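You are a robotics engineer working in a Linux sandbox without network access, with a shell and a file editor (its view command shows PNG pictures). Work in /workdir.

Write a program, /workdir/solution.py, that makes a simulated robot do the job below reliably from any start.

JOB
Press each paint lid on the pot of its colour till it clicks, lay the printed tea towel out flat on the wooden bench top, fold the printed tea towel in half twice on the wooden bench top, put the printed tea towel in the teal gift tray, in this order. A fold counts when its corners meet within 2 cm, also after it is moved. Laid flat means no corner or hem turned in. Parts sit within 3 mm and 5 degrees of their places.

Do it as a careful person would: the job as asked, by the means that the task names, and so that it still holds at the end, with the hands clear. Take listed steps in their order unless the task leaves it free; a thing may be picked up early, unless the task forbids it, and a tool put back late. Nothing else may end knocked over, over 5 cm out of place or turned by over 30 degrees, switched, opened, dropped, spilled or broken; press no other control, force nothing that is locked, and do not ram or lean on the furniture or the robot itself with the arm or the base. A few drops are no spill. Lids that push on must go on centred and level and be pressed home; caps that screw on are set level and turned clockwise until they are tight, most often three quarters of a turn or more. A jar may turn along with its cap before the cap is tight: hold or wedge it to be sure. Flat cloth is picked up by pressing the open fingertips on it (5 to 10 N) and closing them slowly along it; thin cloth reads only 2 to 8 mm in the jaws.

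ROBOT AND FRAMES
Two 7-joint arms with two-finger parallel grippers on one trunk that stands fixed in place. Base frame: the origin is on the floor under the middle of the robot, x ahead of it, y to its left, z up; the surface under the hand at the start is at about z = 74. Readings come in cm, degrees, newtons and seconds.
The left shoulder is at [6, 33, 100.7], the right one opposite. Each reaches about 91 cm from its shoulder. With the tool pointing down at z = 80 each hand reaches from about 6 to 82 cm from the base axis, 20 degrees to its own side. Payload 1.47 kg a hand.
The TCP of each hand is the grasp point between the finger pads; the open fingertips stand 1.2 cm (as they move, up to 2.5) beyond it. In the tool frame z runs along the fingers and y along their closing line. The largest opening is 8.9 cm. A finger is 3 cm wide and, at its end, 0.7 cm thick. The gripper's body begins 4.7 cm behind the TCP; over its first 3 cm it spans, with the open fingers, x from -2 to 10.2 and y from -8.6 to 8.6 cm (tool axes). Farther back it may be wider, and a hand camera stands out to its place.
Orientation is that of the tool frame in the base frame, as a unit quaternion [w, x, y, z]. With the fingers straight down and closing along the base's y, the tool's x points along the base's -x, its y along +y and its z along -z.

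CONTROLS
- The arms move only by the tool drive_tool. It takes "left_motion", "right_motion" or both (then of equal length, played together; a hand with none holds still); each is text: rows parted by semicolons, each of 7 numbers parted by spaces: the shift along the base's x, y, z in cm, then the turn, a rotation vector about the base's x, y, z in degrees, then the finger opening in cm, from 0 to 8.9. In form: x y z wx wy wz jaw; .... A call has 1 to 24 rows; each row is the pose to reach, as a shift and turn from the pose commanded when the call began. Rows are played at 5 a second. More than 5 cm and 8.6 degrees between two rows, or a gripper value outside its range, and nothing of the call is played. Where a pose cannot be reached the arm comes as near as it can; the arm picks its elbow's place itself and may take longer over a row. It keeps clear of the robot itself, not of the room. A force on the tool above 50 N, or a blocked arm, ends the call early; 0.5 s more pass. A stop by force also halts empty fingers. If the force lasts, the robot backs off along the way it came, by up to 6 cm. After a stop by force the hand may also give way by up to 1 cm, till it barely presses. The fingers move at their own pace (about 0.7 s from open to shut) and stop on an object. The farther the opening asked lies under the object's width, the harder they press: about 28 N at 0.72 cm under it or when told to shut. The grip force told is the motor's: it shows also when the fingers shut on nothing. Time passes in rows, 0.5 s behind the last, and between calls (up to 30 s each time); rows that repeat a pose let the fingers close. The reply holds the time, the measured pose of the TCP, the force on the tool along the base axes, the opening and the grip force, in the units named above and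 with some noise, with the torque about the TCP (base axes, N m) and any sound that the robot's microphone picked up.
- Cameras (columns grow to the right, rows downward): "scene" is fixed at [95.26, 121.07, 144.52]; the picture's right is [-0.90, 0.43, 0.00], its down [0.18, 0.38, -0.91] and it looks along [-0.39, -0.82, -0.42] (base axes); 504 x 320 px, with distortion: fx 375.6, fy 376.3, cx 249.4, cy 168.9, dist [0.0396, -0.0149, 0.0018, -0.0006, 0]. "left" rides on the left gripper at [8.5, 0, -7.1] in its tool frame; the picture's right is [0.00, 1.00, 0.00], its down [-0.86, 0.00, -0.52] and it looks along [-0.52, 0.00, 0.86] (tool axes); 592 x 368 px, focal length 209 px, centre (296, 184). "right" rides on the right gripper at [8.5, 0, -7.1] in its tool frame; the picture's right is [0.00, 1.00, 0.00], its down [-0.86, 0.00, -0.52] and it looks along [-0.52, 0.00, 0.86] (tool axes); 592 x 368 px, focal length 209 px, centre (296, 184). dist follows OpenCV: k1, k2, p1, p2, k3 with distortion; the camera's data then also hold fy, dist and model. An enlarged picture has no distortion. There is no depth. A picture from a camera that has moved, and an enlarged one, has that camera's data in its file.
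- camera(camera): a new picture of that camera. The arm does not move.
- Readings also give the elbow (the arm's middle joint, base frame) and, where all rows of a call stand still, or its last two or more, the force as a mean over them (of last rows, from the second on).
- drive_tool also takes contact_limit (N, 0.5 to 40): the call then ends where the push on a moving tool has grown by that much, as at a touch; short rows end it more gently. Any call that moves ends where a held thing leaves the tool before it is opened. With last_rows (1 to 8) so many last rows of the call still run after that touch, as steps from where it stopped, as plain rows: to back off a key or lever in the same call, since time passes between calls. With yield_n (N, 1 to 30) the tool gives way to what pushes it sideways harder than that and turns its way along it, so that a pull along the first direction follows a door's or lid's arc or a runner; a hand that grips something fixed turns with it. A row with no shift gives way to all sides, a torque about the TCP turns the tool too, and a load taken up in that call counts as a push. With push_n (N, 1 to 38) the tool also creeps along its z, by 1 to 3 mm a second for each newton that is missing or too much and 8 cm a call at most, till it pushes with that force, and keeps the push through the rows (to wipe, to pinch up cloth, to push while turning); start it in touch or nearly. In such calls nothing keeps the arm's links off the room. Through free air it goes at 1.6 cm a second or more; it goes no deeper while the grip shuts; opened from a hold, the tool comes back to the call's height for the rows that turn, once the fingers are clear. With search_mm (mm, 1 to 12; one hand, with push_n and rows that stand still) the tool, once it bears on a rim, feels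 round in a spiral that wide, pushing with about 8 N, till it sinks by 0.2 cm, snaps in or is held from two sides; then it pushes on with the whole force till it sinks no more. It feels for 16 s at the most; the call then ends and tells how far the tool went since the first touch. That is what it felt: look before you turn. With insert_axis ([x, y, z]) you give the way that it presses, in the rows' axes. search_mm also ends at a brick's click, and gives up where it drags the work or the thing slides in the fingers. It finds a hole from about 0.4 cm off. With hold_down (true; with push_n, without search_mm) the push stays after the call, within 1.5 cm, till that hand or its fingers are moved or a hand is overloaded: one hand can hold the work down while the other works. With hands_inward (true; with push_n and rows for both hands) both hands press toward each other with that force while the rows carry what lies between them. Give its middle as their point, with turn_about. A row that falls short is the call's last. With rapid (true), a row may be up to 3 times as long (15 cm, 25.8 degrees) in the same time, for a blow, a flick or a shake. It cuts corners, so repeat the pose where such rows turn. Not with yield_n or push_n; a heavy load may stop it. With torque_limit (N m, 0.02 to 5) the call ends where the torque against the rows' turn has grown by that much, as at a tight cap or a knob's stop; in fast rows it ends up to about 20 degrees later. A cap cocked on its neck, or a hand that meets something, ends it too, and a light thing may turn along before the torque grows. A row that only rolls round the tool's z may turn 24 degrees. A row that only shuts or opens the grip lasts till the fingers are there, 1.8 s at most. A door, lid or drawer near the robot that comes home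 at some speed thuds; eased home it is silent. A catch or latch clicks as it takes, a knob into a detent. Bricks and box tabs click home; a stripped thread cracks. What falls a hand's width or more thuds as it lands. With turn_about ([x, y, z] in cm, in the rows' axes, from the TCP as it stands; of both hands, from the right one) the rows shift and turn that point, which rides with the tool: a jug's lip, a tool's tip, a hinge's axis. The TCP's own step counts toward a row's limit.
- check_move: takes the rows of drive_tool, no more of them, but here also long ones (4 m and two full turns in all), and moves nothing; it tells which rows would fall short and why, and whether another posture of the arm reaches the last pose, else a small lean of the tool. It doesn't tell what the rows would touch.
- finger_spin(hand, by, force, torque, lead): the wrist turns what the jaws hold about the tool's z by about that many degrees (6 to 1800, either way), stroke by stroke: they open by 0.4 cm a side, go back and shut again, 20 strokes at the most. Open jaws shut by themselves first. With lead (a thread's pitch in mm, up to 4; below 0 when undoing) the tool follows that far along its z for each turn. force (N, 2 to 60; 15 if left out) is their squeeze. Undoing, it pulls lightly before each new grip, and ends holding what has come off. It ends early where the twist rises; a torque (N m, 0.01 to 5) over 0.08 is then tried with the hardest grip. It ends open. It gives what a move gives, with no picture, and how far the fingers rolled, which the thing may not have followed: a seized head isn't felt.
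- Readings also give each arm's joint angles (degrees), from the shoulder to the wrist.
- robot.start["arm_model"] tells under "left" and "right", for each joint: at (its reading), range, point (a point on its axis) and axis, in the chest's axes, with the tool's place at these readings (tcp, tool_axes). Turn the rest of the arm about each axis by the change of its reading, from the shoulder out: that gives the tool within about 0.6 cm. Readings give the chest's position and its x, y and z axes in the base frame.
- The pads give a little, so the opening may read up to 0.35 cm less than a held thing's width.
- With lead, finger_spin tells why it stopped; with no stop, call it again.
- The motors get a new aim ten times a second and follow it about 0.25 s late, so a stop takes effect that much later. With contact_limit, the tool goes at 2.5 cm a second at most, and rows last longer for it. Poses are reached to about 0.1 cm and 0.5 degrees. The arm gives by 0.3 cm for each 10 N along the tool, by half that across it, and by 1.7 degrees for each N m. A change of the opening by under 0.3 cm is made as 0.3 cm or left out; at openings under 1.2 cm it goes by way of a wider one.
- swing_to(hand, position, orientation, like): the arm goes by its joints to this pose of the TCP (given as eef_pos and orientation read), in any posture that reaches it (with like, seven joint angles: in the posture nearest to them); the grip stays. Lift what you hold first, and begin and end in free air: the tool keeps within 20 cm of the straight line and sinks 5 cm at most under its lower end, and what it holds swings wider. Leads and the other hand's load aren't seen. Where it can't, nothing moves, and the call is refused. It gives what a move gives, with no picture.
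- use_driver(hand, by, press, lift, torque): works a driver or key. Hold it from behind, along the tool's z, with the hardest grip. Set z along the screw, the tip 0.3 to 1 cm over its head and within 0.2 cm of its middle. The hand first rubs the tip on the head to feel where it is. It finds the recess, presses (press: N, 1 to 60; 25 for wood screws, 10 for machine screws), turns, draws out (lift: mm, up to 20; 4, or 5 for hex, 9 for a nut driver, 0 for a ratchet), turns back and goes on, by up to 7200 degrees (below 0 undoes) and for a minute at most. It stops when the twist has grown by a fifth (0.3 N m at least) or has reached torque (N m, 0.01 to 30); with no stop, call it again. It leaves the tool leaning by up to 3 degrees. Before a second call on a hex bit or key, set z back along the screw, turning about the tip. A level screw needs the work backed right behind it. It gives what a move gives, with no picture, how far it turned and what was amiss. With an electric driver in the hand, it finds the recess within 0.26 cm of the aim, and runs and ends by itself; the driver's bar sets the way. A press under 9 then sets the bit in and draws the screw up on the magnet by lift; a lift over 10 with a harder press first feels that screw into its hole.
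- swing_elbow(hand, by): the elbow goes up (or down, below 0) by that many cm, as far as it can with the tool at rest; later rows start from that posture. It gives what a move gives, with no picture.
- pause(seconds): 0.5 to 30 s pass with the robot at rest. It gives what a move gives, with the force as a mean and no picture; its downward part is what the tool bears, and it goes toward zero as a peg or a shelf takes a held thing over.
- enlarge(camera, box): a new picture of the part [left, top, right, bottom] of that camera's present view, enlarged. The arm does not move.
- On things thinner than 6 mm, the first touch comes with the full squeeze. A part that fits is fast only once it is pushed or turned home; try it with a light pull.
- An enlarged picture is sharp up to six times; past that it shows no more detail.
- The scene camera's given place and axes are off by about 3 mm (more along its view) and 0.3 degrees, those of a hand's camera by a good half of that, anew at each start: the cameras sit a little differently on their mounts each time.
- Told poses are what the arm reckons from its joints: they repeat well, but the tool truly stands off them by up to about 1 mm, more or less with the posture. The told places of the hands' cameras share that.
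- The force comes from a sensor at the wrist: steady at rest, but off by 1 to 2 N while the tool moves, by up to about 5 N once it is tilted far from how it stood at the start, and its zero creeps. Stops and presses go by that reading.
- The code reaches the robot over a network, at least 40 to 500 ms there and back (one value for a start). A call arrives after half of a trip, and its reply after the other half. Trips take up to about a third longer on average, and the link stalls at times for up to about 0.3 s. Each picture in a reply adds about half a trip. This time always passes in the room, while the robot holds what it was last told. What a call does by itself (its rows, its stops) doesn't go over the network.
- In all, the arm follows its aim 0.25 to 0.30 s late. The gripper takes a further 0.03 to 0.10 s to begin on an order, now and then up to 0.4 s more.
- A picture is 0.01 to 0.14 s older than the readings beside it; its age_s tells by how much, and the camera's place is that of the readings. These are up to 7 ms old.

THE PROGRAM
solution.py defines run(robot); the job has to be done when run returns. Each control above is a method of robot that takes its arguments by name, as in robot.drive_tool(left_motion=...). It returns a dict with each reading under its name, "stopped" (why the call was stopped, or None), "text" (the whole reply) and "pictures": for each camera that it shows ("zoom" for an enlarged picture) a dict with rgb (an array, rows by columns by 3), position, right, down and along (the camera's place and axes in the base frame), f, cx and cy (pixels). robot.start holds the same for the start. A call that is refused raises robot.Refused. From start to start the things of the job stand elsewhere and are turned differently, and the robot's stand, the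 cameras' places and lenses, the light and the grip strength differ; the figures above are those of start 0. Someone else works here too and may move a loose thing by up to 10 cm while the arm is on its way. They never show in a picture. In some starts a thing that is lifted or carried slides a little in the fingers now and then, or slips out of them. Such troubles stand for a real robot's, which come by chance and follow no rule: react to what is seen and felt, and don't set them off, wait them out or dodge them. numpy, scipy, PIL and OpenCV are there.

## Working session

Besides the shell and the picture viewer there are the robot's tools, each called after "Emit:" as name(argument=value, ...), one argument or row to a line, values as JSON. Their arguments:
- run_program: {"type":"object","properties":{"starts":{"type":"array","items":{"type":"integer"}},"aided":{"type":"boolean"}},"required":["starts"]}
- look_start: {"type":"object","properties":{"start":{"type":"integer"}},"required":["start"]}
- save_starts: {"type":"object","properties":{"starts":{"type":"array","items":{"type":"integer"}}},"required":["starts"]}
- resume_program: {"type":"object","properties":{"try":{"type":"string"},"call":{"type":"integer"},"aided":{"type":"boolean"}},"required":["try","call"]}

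Start 0 reads:
time_s: 0.0
left_eef_pos: [45.3, 9.41, 100.26]
left_orientation: [0.0, 0.0, 1.0, 0.0]
left_wrist_force: [0.0, 0.0, 0.0]
left_ft_torque: [0.0, 0.0, 0.0]
left_width: 8.89
left_finger_force: 0.0
left_joint angles: [28.4, -3.3, 2.6, 114.8, 0.2, 68.6, -149.1]
left_elbow: [9.0, 31.11, 130.28]
right_eef_pos: [49.73, -29.2, 101.7]
right_orientation: [0.001, -0.001, 1.0, 0.0]
right_wrist_force: [0.0, 0.0, 0.0]
right_ft_torque: [0.0, 0.0, 0.0]
right_width: 8.89
right_finger_force: 0.0
right_joint angles: [73.6, -17.4, -61.6, 116.4, -15.9, 72.7, -162.0]
right_elbow: [8.71, -40.4, 129.4]
chest position: [0.0, -0.01, 100.73]
chest axes: [[1.0, 0.0004, 0.0], [-0.0004, 1.0, 0.0], [0.0, 0.0, 1.0]]
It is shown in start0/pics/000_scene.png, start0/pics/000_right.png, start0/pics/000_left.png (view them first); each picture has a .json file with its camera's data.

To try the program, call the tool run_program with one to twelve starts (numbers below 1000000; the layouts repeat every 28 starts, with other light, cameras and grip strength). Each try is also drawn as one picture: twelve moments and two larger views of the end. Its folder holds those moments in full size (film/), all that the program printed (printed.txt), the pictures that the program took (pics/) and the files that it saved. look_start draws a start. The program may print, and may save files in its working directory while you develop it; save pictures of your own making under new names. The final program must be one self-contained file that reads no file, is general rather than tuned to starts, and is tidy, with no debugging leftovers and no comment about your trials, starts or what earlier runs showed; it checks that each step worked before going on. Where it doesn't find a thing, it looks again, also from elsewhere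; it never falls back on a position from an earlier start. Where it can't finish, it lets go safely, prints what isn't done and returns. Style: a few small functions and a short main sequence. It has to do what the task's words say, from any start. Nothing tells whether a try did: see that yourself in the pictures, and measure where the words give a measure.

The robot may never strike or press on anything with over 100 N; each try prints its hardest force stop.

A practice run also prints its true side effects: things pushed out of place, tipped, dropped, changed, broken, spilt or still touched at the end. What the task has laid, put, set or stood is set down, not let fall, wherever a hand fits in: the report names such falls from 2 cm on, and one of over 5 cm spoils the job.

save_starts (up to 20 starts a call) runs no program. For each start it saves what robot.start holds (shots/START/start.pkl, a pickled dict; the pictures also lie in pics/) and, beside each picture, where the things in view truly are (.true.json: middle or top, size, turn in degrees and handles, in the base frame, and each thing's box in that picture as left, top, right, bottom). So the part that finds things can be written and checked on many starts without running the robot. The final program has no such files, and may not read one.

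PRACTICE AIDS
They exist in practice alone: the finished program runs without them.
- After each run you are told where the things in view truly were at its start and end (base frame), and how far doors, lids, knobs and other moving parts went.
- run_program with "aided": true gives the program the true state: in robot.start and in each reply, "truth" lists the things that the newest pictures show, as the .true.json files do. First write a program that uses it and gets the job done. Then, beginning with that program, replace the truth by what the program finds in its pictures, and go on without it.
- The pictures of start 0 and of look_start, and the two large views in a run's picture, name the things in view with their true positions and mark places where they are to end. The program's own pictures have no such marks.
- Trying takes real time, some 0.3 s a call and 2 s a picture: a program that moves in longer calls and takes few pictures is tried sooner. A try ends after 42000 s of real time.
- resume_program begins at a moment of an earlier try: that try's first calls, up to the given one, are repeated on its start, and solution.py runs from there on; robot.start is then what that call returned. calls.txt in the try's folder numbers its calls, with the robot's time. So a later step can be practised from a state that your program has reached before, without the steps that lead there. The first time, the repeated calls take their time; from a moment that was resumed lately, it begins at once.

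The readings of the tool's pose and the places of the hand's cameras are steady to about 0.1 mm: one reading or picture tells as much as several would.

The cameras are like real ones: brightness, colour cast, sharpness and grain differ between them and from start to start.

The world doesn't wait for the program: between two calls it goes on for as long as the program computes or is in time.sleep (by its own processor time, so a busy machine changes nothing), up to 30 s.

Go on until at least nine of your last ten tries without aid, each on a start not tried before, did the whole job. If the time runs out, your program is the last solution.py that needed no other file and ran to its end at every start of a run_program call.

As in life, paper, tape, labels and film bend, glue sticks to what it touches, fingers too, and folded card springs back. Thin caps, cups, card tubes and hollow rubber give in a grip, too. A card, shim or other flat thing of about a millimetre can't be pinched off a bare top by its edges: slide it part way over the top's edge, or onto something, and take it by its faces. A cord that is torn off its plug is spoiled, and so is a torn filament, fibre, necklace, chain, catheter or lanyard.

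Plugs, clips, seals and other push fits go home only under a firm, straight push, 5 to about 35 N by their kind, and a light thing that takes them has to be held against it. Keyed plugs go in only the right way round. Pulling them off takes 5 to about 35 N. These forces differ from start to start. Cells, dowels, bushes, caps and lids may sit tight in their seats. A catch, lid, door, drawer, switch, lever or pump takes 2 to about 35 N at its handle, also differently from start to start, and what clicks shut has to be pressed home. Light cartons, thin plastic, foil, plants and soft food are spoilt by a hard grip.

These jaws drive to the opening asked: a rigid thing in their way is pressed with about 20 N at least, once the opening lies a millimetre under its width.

```bash
cd /workdir; ls -laR . | head -50; cat start0/pics/*.json; nproc; free -g; python3 -c "import cv2, scipy, numpy; print(cv2.__version__, scipy.__version__, numpy.__version__)"; pip list 2>/dev/null
```

```text
.:
total 16
drwxr-xr-x  4 agent agent 4096 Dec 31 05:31 .
drwxr-xr-x 22 root  root  4096 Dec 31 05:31 ..
drwxr-xr-x  2 agent agent 4096 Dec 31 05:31 pics
drwxr-xr-x  3 agent agent 4096 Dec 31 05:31 start0

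./pics:
total 8
drwxr-xr-x 2 agent agent 4096 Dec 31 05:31 .
drwxr-xr-x 4 agent agent 4096 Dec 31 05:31 ..

./start0:
total 12
drwxr-xr-x 3 agent agent 4096 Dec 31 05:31 .
drwxr-xr-x 4 agent agent 4096 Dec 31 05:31 ..
drwxr-xr-x 2 agent agent 4096 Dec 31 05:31 pics

./start0/pics:
total 852
drwxr-xr-x 2 agent agent   4096 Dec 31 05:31 .
drwxr-xr-x 3 agent agent   4096 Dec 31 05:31 ..
-rw-r--r-- 1 agent agent    193 Jan  1  1970 000_left.json
-rw-r--r-- 1 agent agent 294753 Jan  1  1970 000_left.png
-rw-r--r-- 1 agent agent    192 Jan  1  1970 000_right.json
-rw-r--r-- 1 agent agent 339180 Jan  1  1970 000_right.png
-rw-r--r-- 1 agent agent    275 Jan  1  1970 000_scene.json
-rw-r--r-- 1 agent agent 215606 Jan  1  1970 000_scene.png
{"position": [36.77, 9.35, 107.32], "right": [-0.0007, 1.0, -0.0002], "down": [0.8561, 0.0007, 0.5169], "along": [0.5169, 0.0001, -0.8561], "f": 209.1, "cx": 296.0, "cy": 184.0, "age_s": 0.043}{"position": [41.25, -29.19, 108.79], "right": [-0.003, 1.0, 0.0006], "down": [0.8554, 0.0022, 0.5179], "along": [0.5179, 0.002, -0.8554], "f": 209.1, "cx": 296.0, "cy": 184.0, "age_s": 0.035}{"position": [95.26, 121.07, 144.52], "right": [-0.9011, 0.4336, 0.0], "down": [0.182, 0.3782, -0.9077], "along": [-0.3935, -0.8179, -0.4197], "f": 375.6, "cx": 249.4, "cy": 168.9, "fy": 376.3, "dist": [0.0396, -0.0149, 0.0018, -0.0006, 0], "model": "radial", "age_s": 0.075}2
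               total        used        free      shared  buff/cache   available
Mem:               3           0           3           0           0           3
Swap:              0           0           0
4.12.0 1.16.1 2.3.5
```

View /workdir/start0/pics/000_scene.png

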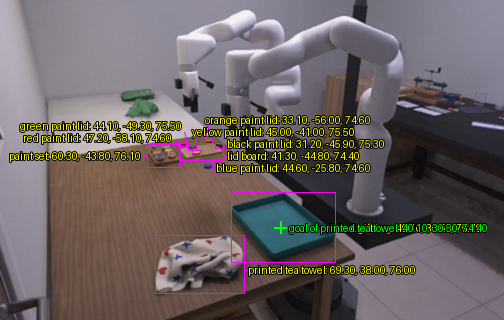

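View /workdir/start0/pics/000_right.png

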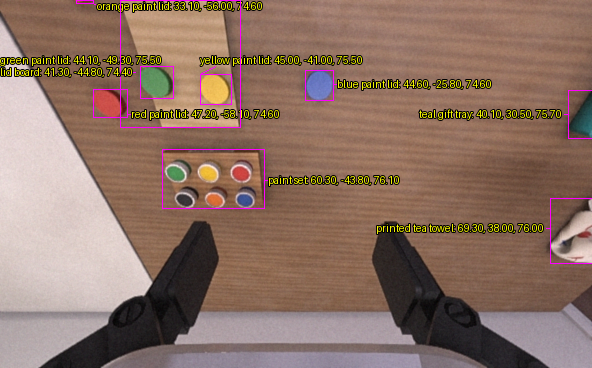

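View /workdir/start0/pics/000_left.png

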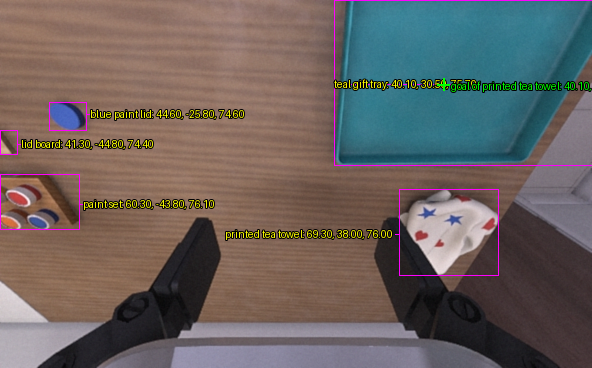

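Emit:
save_starts(
  starts=[0,1,2,3,4,5,6,7,8,9,10,11,12,13],
)

```text
shots/0: start.pkl, pics/000_scene.true.json, pics/000_right.true.json, pics/000_left.true.json
shots/1: start.pkl, pics/000_scene.true.json, pics/000_right.true.json, pics/000_left.true.json
shots/2: start.pkl, pics/000_scene.true.json, pics/000_right.true.json, pics/000_left.true.json
shots/3: start.pkl, pics/000_scene.true.json, pics/000_right.true.json, pics/000_left.true.json
shots/4: start.pkl, pics/000_scene.true.json, pics/000_right.true.json, pics/000_left.true.json
shots/5: start.pkl, pics/000_scene.true.json, pics/000_right.true.json, pics/000_left.true.json
shots/6: start.pkl, pics/000_scene.true.json, pics/000_right.true.json, pics/000_left.true.json
shots/7: start.pkl, pics/000_scene.true.json, pics/000_right.true.json, pics/000_left.true.json
shots/8: start.pkl, pics/000_scene.true.json, pics/000_right.true.json, pics/000_left.true.json
shots/9: start.pkl, pics/000_scene.true.json, pics/000_right.true.json, pics/000_left.true.json
shots/10: start.pkl, pics/000_scene.true.json, pics/000_right.true.json, pics/000_left.true.json
shots/11: start.pkl, pics/000_scene.true.json, pics/000_right.true.json, pics/000_left.true.json
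shots/12: start.pkl, pics/000_scene.true.json, pics/000_right.true.json, pics/000_left.true.json
shots/13: start.pkl, pics/000_scene.true.json, pics/000_right.true.json, pics/000_left.true.json
```

Emit:
save_starts(
  starts=[14,15,16,17,18,19,20,21,22,23,24,25,26,27],
)

```text
shots/14: start.pkl, pics/000_scene.true.json, pics/000_right.true.json, pics/000_left.true.json
shots/15: start.pkl, pics/000_scene.true.json, pics/000_right.true.json, pics/000_left.true.json
shots/16: start.pkl, pics/000_scene.true.json, pics/000_right.true.json, pics/000_left.true.json
shots/17: start.pkl, pics/000_scene.true.json, pics/000_right.true.json, pics/000_left.true.json
shots/18: start.pkl, pics/000_scene.true.json, pics/000_right.true.json, pics/000_left.true.json
shots/19: start.pkl, pics/000_scene.true.json, pics/000_right.true.json, pics/000_left.true.json
shots/20: start.pkl, pics/000_scene.true.json, pics/000_right.true.json, pics/000_left.true.json
shots/21: start.pkl, pics/000_scene.true.json, pics/000_right.true.json, pics/000_left.true.json
shots/22: start.pkl, pics/000_scene.true.json, pics/000_right.true.json, pics/000_left.true.json
shots/23: start.pkl, pics/000_scene.true.json, pics/000_right.true.json, pics/000_left.true.json
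shots/24: start.pkl, pics/000_scene.true.json, pics/000_right.true.json, pics/000_left.true.json
shots/25: start.pkl, pics/000_scene.true.json, pics/000_right.true.json, pics/000_left.true.json
shots/26: start.pkl, pics/000_scene.true.json, pics/000_right.true.json, pics/000_left.true.json
shots/27: start.pkl, pics/000_scene.true.json, pics/000_right.true.json, pics/000_left.true.json
```

```bash
cd /workdir; ls -R shots/0; for f in shots/0/pics/*.true.json; do echo $f; cat $f; echo; done; python3 -c "
import pickle
s=pickle.load(open('shots/0/start.pkl','rb'))
for k,v in s.items():
    if k=='pictures':
        for c,p in v.items(): print(c,{a:(b if a!='rgb' else b.shape) for a,b in p.items()})
    else: print(k,':',v)
"
```

```text
shots/0:
pics
start.pkl

shots/0/pics:
000_left.json
000_left.png
000_left.true.json
000_right.json
000_right.png
000_right.true.json
000_scene.json
000_scene.png
000_scene.true.json
shots/0/pics/000_left.true.json
{"time_s": 0.0, "things": [{"name": "red paint lid", "centre": [47.2, -58.1, 74.6], "size": [4.1, 4.1, 1.2], "yaw": -89.0, "tilt": 0, "foot_top_z": [74.0, 75.2]}, {"name": "yellow paint lid", "centre": [45.0, -41.0, 75.5], "size": [4.1, 4.1, 1.2], "yaw": 146.0, "tilt": 0, "foot_top_z": [74.9, 76.1]}, {"name": "green paint lid", "centre": [44.1, -49.3, 75.5], "size": [4.1, 4.1, 1.2], "yaw": -155.0, "tilt": 0, "foot_top_z": [74.9, 76.1]}, {"name": "blue paint lid", "centre": [44.6, -25.8, 74.6], "size": [4.1, 4.1, 1.2], "yaw": 47.0, "tilt": 0, "foot_top_z": [74.0, 75.2], "box": [49, 102, 86, 130]}, {"name": "orange paint lid", "centre": [33.1, -56.0, 74.6], "size": [4.1, 4.1, 1.2], "yaw": 83.0, "tilt": 0, "foot_top_z": [74.0, 75.2]}, {"name": "black paint lid", "centre": [31.2, -45.9, 75.3], "size": [4.1, 4.1, 1.2], "yaw": 20.0, "tilt":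 22, "foot_top_z": [73.8, 76.8]}, {"name": "printed tea towel", "centre": [69.3, 38.0, 76.0], "corners": [[59.9, 31.6, 76.0], [78.9, 29.9, 76.6], [83.8, 43.0, 75.0], [60.9, 45.7, 77.5]], "top_z": 80.3, "own_corners": [[74.9, 43.7, 74.1], [67.6, 44.2, 74.1], [71.0, 39.6, 74.8], [73.3, 43.3, 75.2]], "lies_open": 0.21, "box": [399, 189, 498, 275]}, {"name": "wooden bench top", "top": [67.3, -7.8, 74.0], "size": [118.0, 80.0], "yaw": 90.0}, {"name": "towel tray", "top": [40.1, 30.5, 74.4], "size": [29.2, 21.7], "yaw": -89.0}, {"name": "paint set", "centre": [60.3, -43.8, 76.1], "size": [16.4, 11.0, 4.2], "yaw": -90.0, "tilt": 0, "foot_top_z": [74.0, 78.2], "box": [0, 174, 79, 229]}, {"name": "lid board", "centre": [41.3, -44.8, 74.4], "size": [12.6, 19.0, 0.9], "yaw": -90.0, "tilt": 0, "foot_top_z": [74.0, 74.9], "box": [0, 130, 17, 154]}, {"name": "teal gift tray", "centre": [40.1, 30.5, 75.7], "size": [30.0, 22.5, 3.5], "yaw": -89.0, "tilt": 0, "foot_top_z": [74.0, 77.5], "box": [334, 0, 592, 165]}]}
shots/0/pics/000_right.true.json
{"time_s": 0.0, "things": [{"name": "red paint lid", "centre": [47.2, -58.1, 74.6], "size": [4.1, 4.1, 1.2], "yaw": -89.0, "tilt": 0, "foot_top_z": [74.0, 75.2], "box": [93, 89, 127, 117]}, {"name": "yellow paint lid", "centre": [45.0, -41.0, 75.5], "size": [4.1, 4.1, 1.2], "yaw": 146.0, "tilt": 0, "foot_top_z": [74.9, 76.1], "box": [200, 74, 231, 104]}, {"name": "green paint lid", "centre": [44.1, -49.3, 75.5], "size": [4.1, 4.1, 1.2], "yaw": -155.0, "tilt": 0, "foot_top_z": [74.9, 76.1], "box": [140, 66, 173, 98]}, {"name": "blue paint lid", "centre": [44.6, -25.8, 74.6], "size": [4.1, 4.1, 1.2], "yaw": 47.0, "tilt": 0, "foot_top_z": [74.0, 75.2], "box": [305, 70, 333, 100]}, {"name": "orange paint lid", "centre": [33.1, -56.0, 74.6], "size":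 [4.1, 4.1, 1.2], "yaw": 83.0, "tilt": 0, "foot_top_z": [74.0, 75.2], "box": [76, 0, 93, 3]}, {"name": "black paint lid", "centre": [31.2, -45.9, 75.3], "size": [4.1, 4.1, 1.2], "yaw": 20.0, "tilt": 22, "foot_top_z": [73.8, 76.8]}, {"name": "printed tea towel", "centre": [69.3, 38.0, 76.0], "corners": [[59.9, 31.6, 76.0], [78.9, 29.9, 76.6], [83.8, 43.0, 75.0], [60.9, 45.7, 77.5]], "top_z": 80.3, "own_corners": [[74.9, 43.7, 74.1], [67.6, 44.2, 74.1], [71.0, 39.6, 74.8], [73.3, 43.3, 75.2]], "lies_open": 0.21, "box": [550, 198, 592, 263]}, {"name": "wooden bench top", "top": [67.3, -7.8, 74.0], "size": [118.0, 80.0], "yaw": 90.0}, {"name": "towel tray", "top": [40.1, 30.5, 74.4], "size": [29.2, 21.7], "yaw": -89.0}, {"name": "paint set", "centre": [60.3, -43.8, 76.1], "size": [16.4, 11.0, 4.2], "yaw": -90.0, "tilt": 0, "foot_top_z": [74.0, 78.2], "box": [162, 149, 264, 208]}, {"name": "lid board", "centre": [41.3, -44.8, 74.4], "size": [12.6, 19.0, 0.9], "yaw": -90.0, "tilt": 0, "foot_top_z": [74.0, 74.9], "box": [120, 0, 240, 127]}, {"name": "teal gift tray", "centre": [40.1, 30.5, 75.7], "size": [30.0, 22.5, 3.5], "yaw": -89.0, "tilt": 0, "foot_top_z": [74.0, 77.5], "box": [568, 90, 592, 138]}]}
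shots/0/pics/000_scene.true.json
{"time_s": 0.0, "things": [{"name": "red paint lid", "centre": [47.2, -58.1, 74.6], "size": [4.1, 4.1, 1.2], "yaw": -89.0, "tilt": 0, "foot_top_z": [74.0, 75.2], "box": [178, 141, 186, 146]}, {"name": "yellow paint lid", "centre": [45.0, -41.0, 75.5], "size": [4.1, 4.1, 1.2], "yaw": 146.0, "tilt": 0, "foot_top_z": [74.9, 76.1], "box": [192, 150, 201, 155]}, {"name": "green paint lid", "centre": [44.1, -49.3, 75.5], "size": [4.1, 4.1, 1.2], "yaw": -155.0, "tilt": 0, "foot_top_z": [74.9, 76.1], "box": [188, 145, 196, 150]}, {"name": "blue paint lid", "centre": [44.6, -25.8, 74.6], "size": [4.1, 4.1, 1.2], "yaw": 47.0, "tilt": 0, "foot_top_z": [74.0, 75.2], "box": [203, 163, 212, 169]}, {"name": "orange paint lid", "centre": [33.1, -56.0, 74.6], "size": [4.1, 4.1, 1.2], "yaw": 83.0, "tilt": 0, "foot_top_z": [74.0, 75.2], "box": [205, 139, 212, 143]}, {"name": "black paint lid", "centre": [31.2, -45.9, 75.3], "size": [4.1, 4.1, 1.2], "yaw": 20.0, "tilt": 22, "foot_top_z": [73.8, 76.8], "box": [215, 143, 223, 148]}, {"name": "printed tea towel", "centre": [69.3, 38.0, 76.0], "corners": [[59.9, 31.6, 76.0], [78.9, 29.9, 76.6], [83.8, 43.0, 75.0], [60.9, 45.7, 77.5]], "top_z": 80.3, "own_corners": [[74.9, 43.7, 74.1], [67.6, 44.2, 74.1], [71.0, 39.6, 74.8], [73.3, 43.3, 75.2]], "lies_open": 0.21, "box": [155, 235, 244, 293]}, {"name": "wooden bench top", "top": [67.3, -7.8, 74.0], "size": [118.0, 80.0], "yaw": 90.0}, {"name": "towel tray", "top": [40.1, 30.5, 74.4], "size": [29.2, 21.7], "yaw": -89.0}, {"name": "paint set", "centre": [60.3, -43.8, 76.1], "size": [16.4, 11.0, 4.2], "yaw": -90.0, "tilt": 0, "foot_top_z": [74.0, 78.2], "box": [147, 144, 180, 167]}, {"name": "lid board", "centre": [41.3, -44.8, 74.4], "size": [12.6, 19.0, 0.9], "yaw":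 -90.0, "tilt": 0, "foot_top_z": [74.0, 74.9], "box": [179, 143, 223, 160]}, {"name": "teal gift tray", "centre": [40.1, 30.5, 75.7], "size": [30.0, 22.5, 3.5], "yaw": -89.0, "tilt": 0, "foot_top_z": [74.0, 77.5], "box": [231, 192, 335, 262]}]}
stopped : None
text : time_s: 0.0
left_eef_pos: [45.3, 9.41, 100.26]
left_orientation: [0.0, 0.0, 1.0, 0.0]
left_wrist_force: [0.0, 0.0, 0.0]
left_ft_torque: [0.0, 0.0, 0.0]
left_width: 8.89
left_finger_force: 0.0
left_joint angles: [28.4, -3.3, 2.6, 114.8, 0.2, 68.6, -149.1]
left_elbow: [9.0, 31.11, 130.28]
right_eef_pos: [49.73, -29.2, 101.7]
right_orientation: [0.001, -0.001, 1.0, 0.0]
right_wrist_force: [0.0, 0.0, 0.0]
right_ft_torque: [0.0, 0.0, 0.0]
right_width: 8.89
right_finger_force: 0.0
right_joint angles: [73.6, -17.4, -61.6, 116.4, -15.9, 72.7, -162.0]
right_elbow: [8.71, -40.4, 129.4]
chest position: [0.0, -0.01, 100.73]
chest axes: [[1.0, 0.0004, 0.0], [-0.0004, 1.0, 0.0], [0.0, 0.0, 1.0]]
time_s : 0.0
left_eef_pos : [45.3, 9.41, 100.26]
left_orientation : [0.0, 0.0, 1.0, 0.0]
left_wrist_force : [0.0, 0.0, 0.0]
left_ft_torque : [0.0, 0.0, 0.0]
left_width : 8.89
left_finger_force : 0.0
left_joint angles : [28.4, -3.3, 2.6, 114.8, 0.2, 68.6, -149.1]
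left_elbow : [9.0, 31.11, 130.28]
right_eef_pos : [49.73, -29.2, 101.7]
right_orientation : [0.001, -0.001, 1.0, 0.0]
right_wrist_force : [0.0, 0.0, 0.0]
right_ft_torque : [0.0, 0.0, 0.0]
right_width : 8.89
right_finger_force : 0.0
right_joint angles : [73.6, -17.4, -61.6, 116.4, -15.9, 72.7, -162.0]
right_elbow : [8.71, -40.4, 129.4]
chest position : [0.0, -0.01, 100.73]
chest axes : [[1.0, 0.0004, 0.0], [-0.0004, 1.0, 0.0], [0.0, 0.0, 1.0]]
scene {'position': array([ 95.26, 121.07, 144.52]), 'right': array([-0.9011,  0.4336,  0.    ]), 'down': array([ 0.182 ,  0.3782, -0.9077]), 'along': array([-0.3935, -0.8179, -0.4197]), 'f': 375.6, 'cx': 249.4, 'cy': 168.9, 'fy': 376.3, 'dist': array([ 0.0396, -0.0149,  0.0018, -0.0006,  0.    ]), 'model': 'radial', 'age_s': 0.075, 'rgb': (320, 504, 3)}
right {'position': array([ 41.25, -29.19, 108.79]), 'right': array([-3.e-03,  1.e+00,  6.e-04]), 'down': array([0.8554, 0.0022, 0.5179]), 'along': array([ 0.5179,  0.002 , -0.8554]), 'f': 209.1, 'cx': 296.0, 'cy': 184.0, 'age_s': 0.035, 'rgb': (368, 592, 3)}
left {'position': array([ 36.77,   9.35, 107.32]), 'right': array([-7.e-04,  1.e+00, -2.e-04]), 'down': array([8.561e-01, 7.000e-04, 5.169e-01]), 'along': array([ 5.169e-01,  1.000e-04, -8.561e-01]), 'f': 209.1, 'cx': 296.0, 'cy': 184.0, 'age_s': 0.043, 'rgb': (368, 592, 3)}
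arm_model : {'left': {'at': [28.35, -3.34, 2.57, 114.79, 0.15, 68.55, -149.14], 'range': [[-175.0, 175.0], [-116.0, 118.0], [-175.0, 175.0], [-3.0, 181.0], [-175.0, 175.0], [-95.0, 178.0], [-175.0, 175.0]], 'point': [[6.0, 33.0, 0.0], [6.0, 33.0, 0.0], [4.5, 33.81, 29.25], [8.99, 31.12, 29.56], [38.78, 13.29, 24.24], [38.78, 13.29, 24.24], [45.3, 9.39, 14.54]], 'axis': [[0.0, 0.0, -1.0], [0.4749, 0.88, 0.0], [0.0512, -0.0277, -0.9983], [0.5139, 0.8578, 0.0026], [-0.7989, 0.4775, 0.3658], [0.5131, 0.8584, 0.0001], [0.0001, -0.0002, 1.0]], 'slides': [False, False, False, False, False, False, False], 'tcp': [45.3, 9.4, -0.44], 'tool_axes': [[-1.0, 0.0001, 0.0001], [0.0001, 1.0, 0.0002], [-0.0001, 0.0002, -1.0]]}, 'right': {'at': [73.64, -17.37, -61.55, 116.37, -15.93, 72.68, -162.05], 'range': [[-175.0, 175.0], [-116.0, 118.0], [-175.0, 175.0], [-3.0, 181.0], [-175.0, 175.0], [-95.0, 178.0], [-175.0, 175.0]], 'point': [[6.0, -33.0, 0.0], [6.0, -33.0, 0.0], [3.54, -41.39, 27.96], [8.64, -40.4, 28.71], [42.5, -31.59, 25.67], [42.5, -31.59, 25.67], [49.73, -29.23, 15.98]], 'axis': [[0.0, 0.0, 1.0], [-0.9595, 0.2816, 0.0], [-0.0841, -0.2864, 0.9544], [-0.2208, 0.9393, 0.2625], [0.9079, 0.2963, -0.2966], [-0.3101, 0.9507, 0.0004], [0.001, 0.0008, -1.0]], 'slides': [False, False, False, False, False, False, False], 'tcp': [49.75, -29.22, 1.0], 'tool_axes': [[-1.0, -0.002, -0.001], [-0.002, 1.0, 0.0008], [0.001, 0.0008, -1.0]]}}
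```

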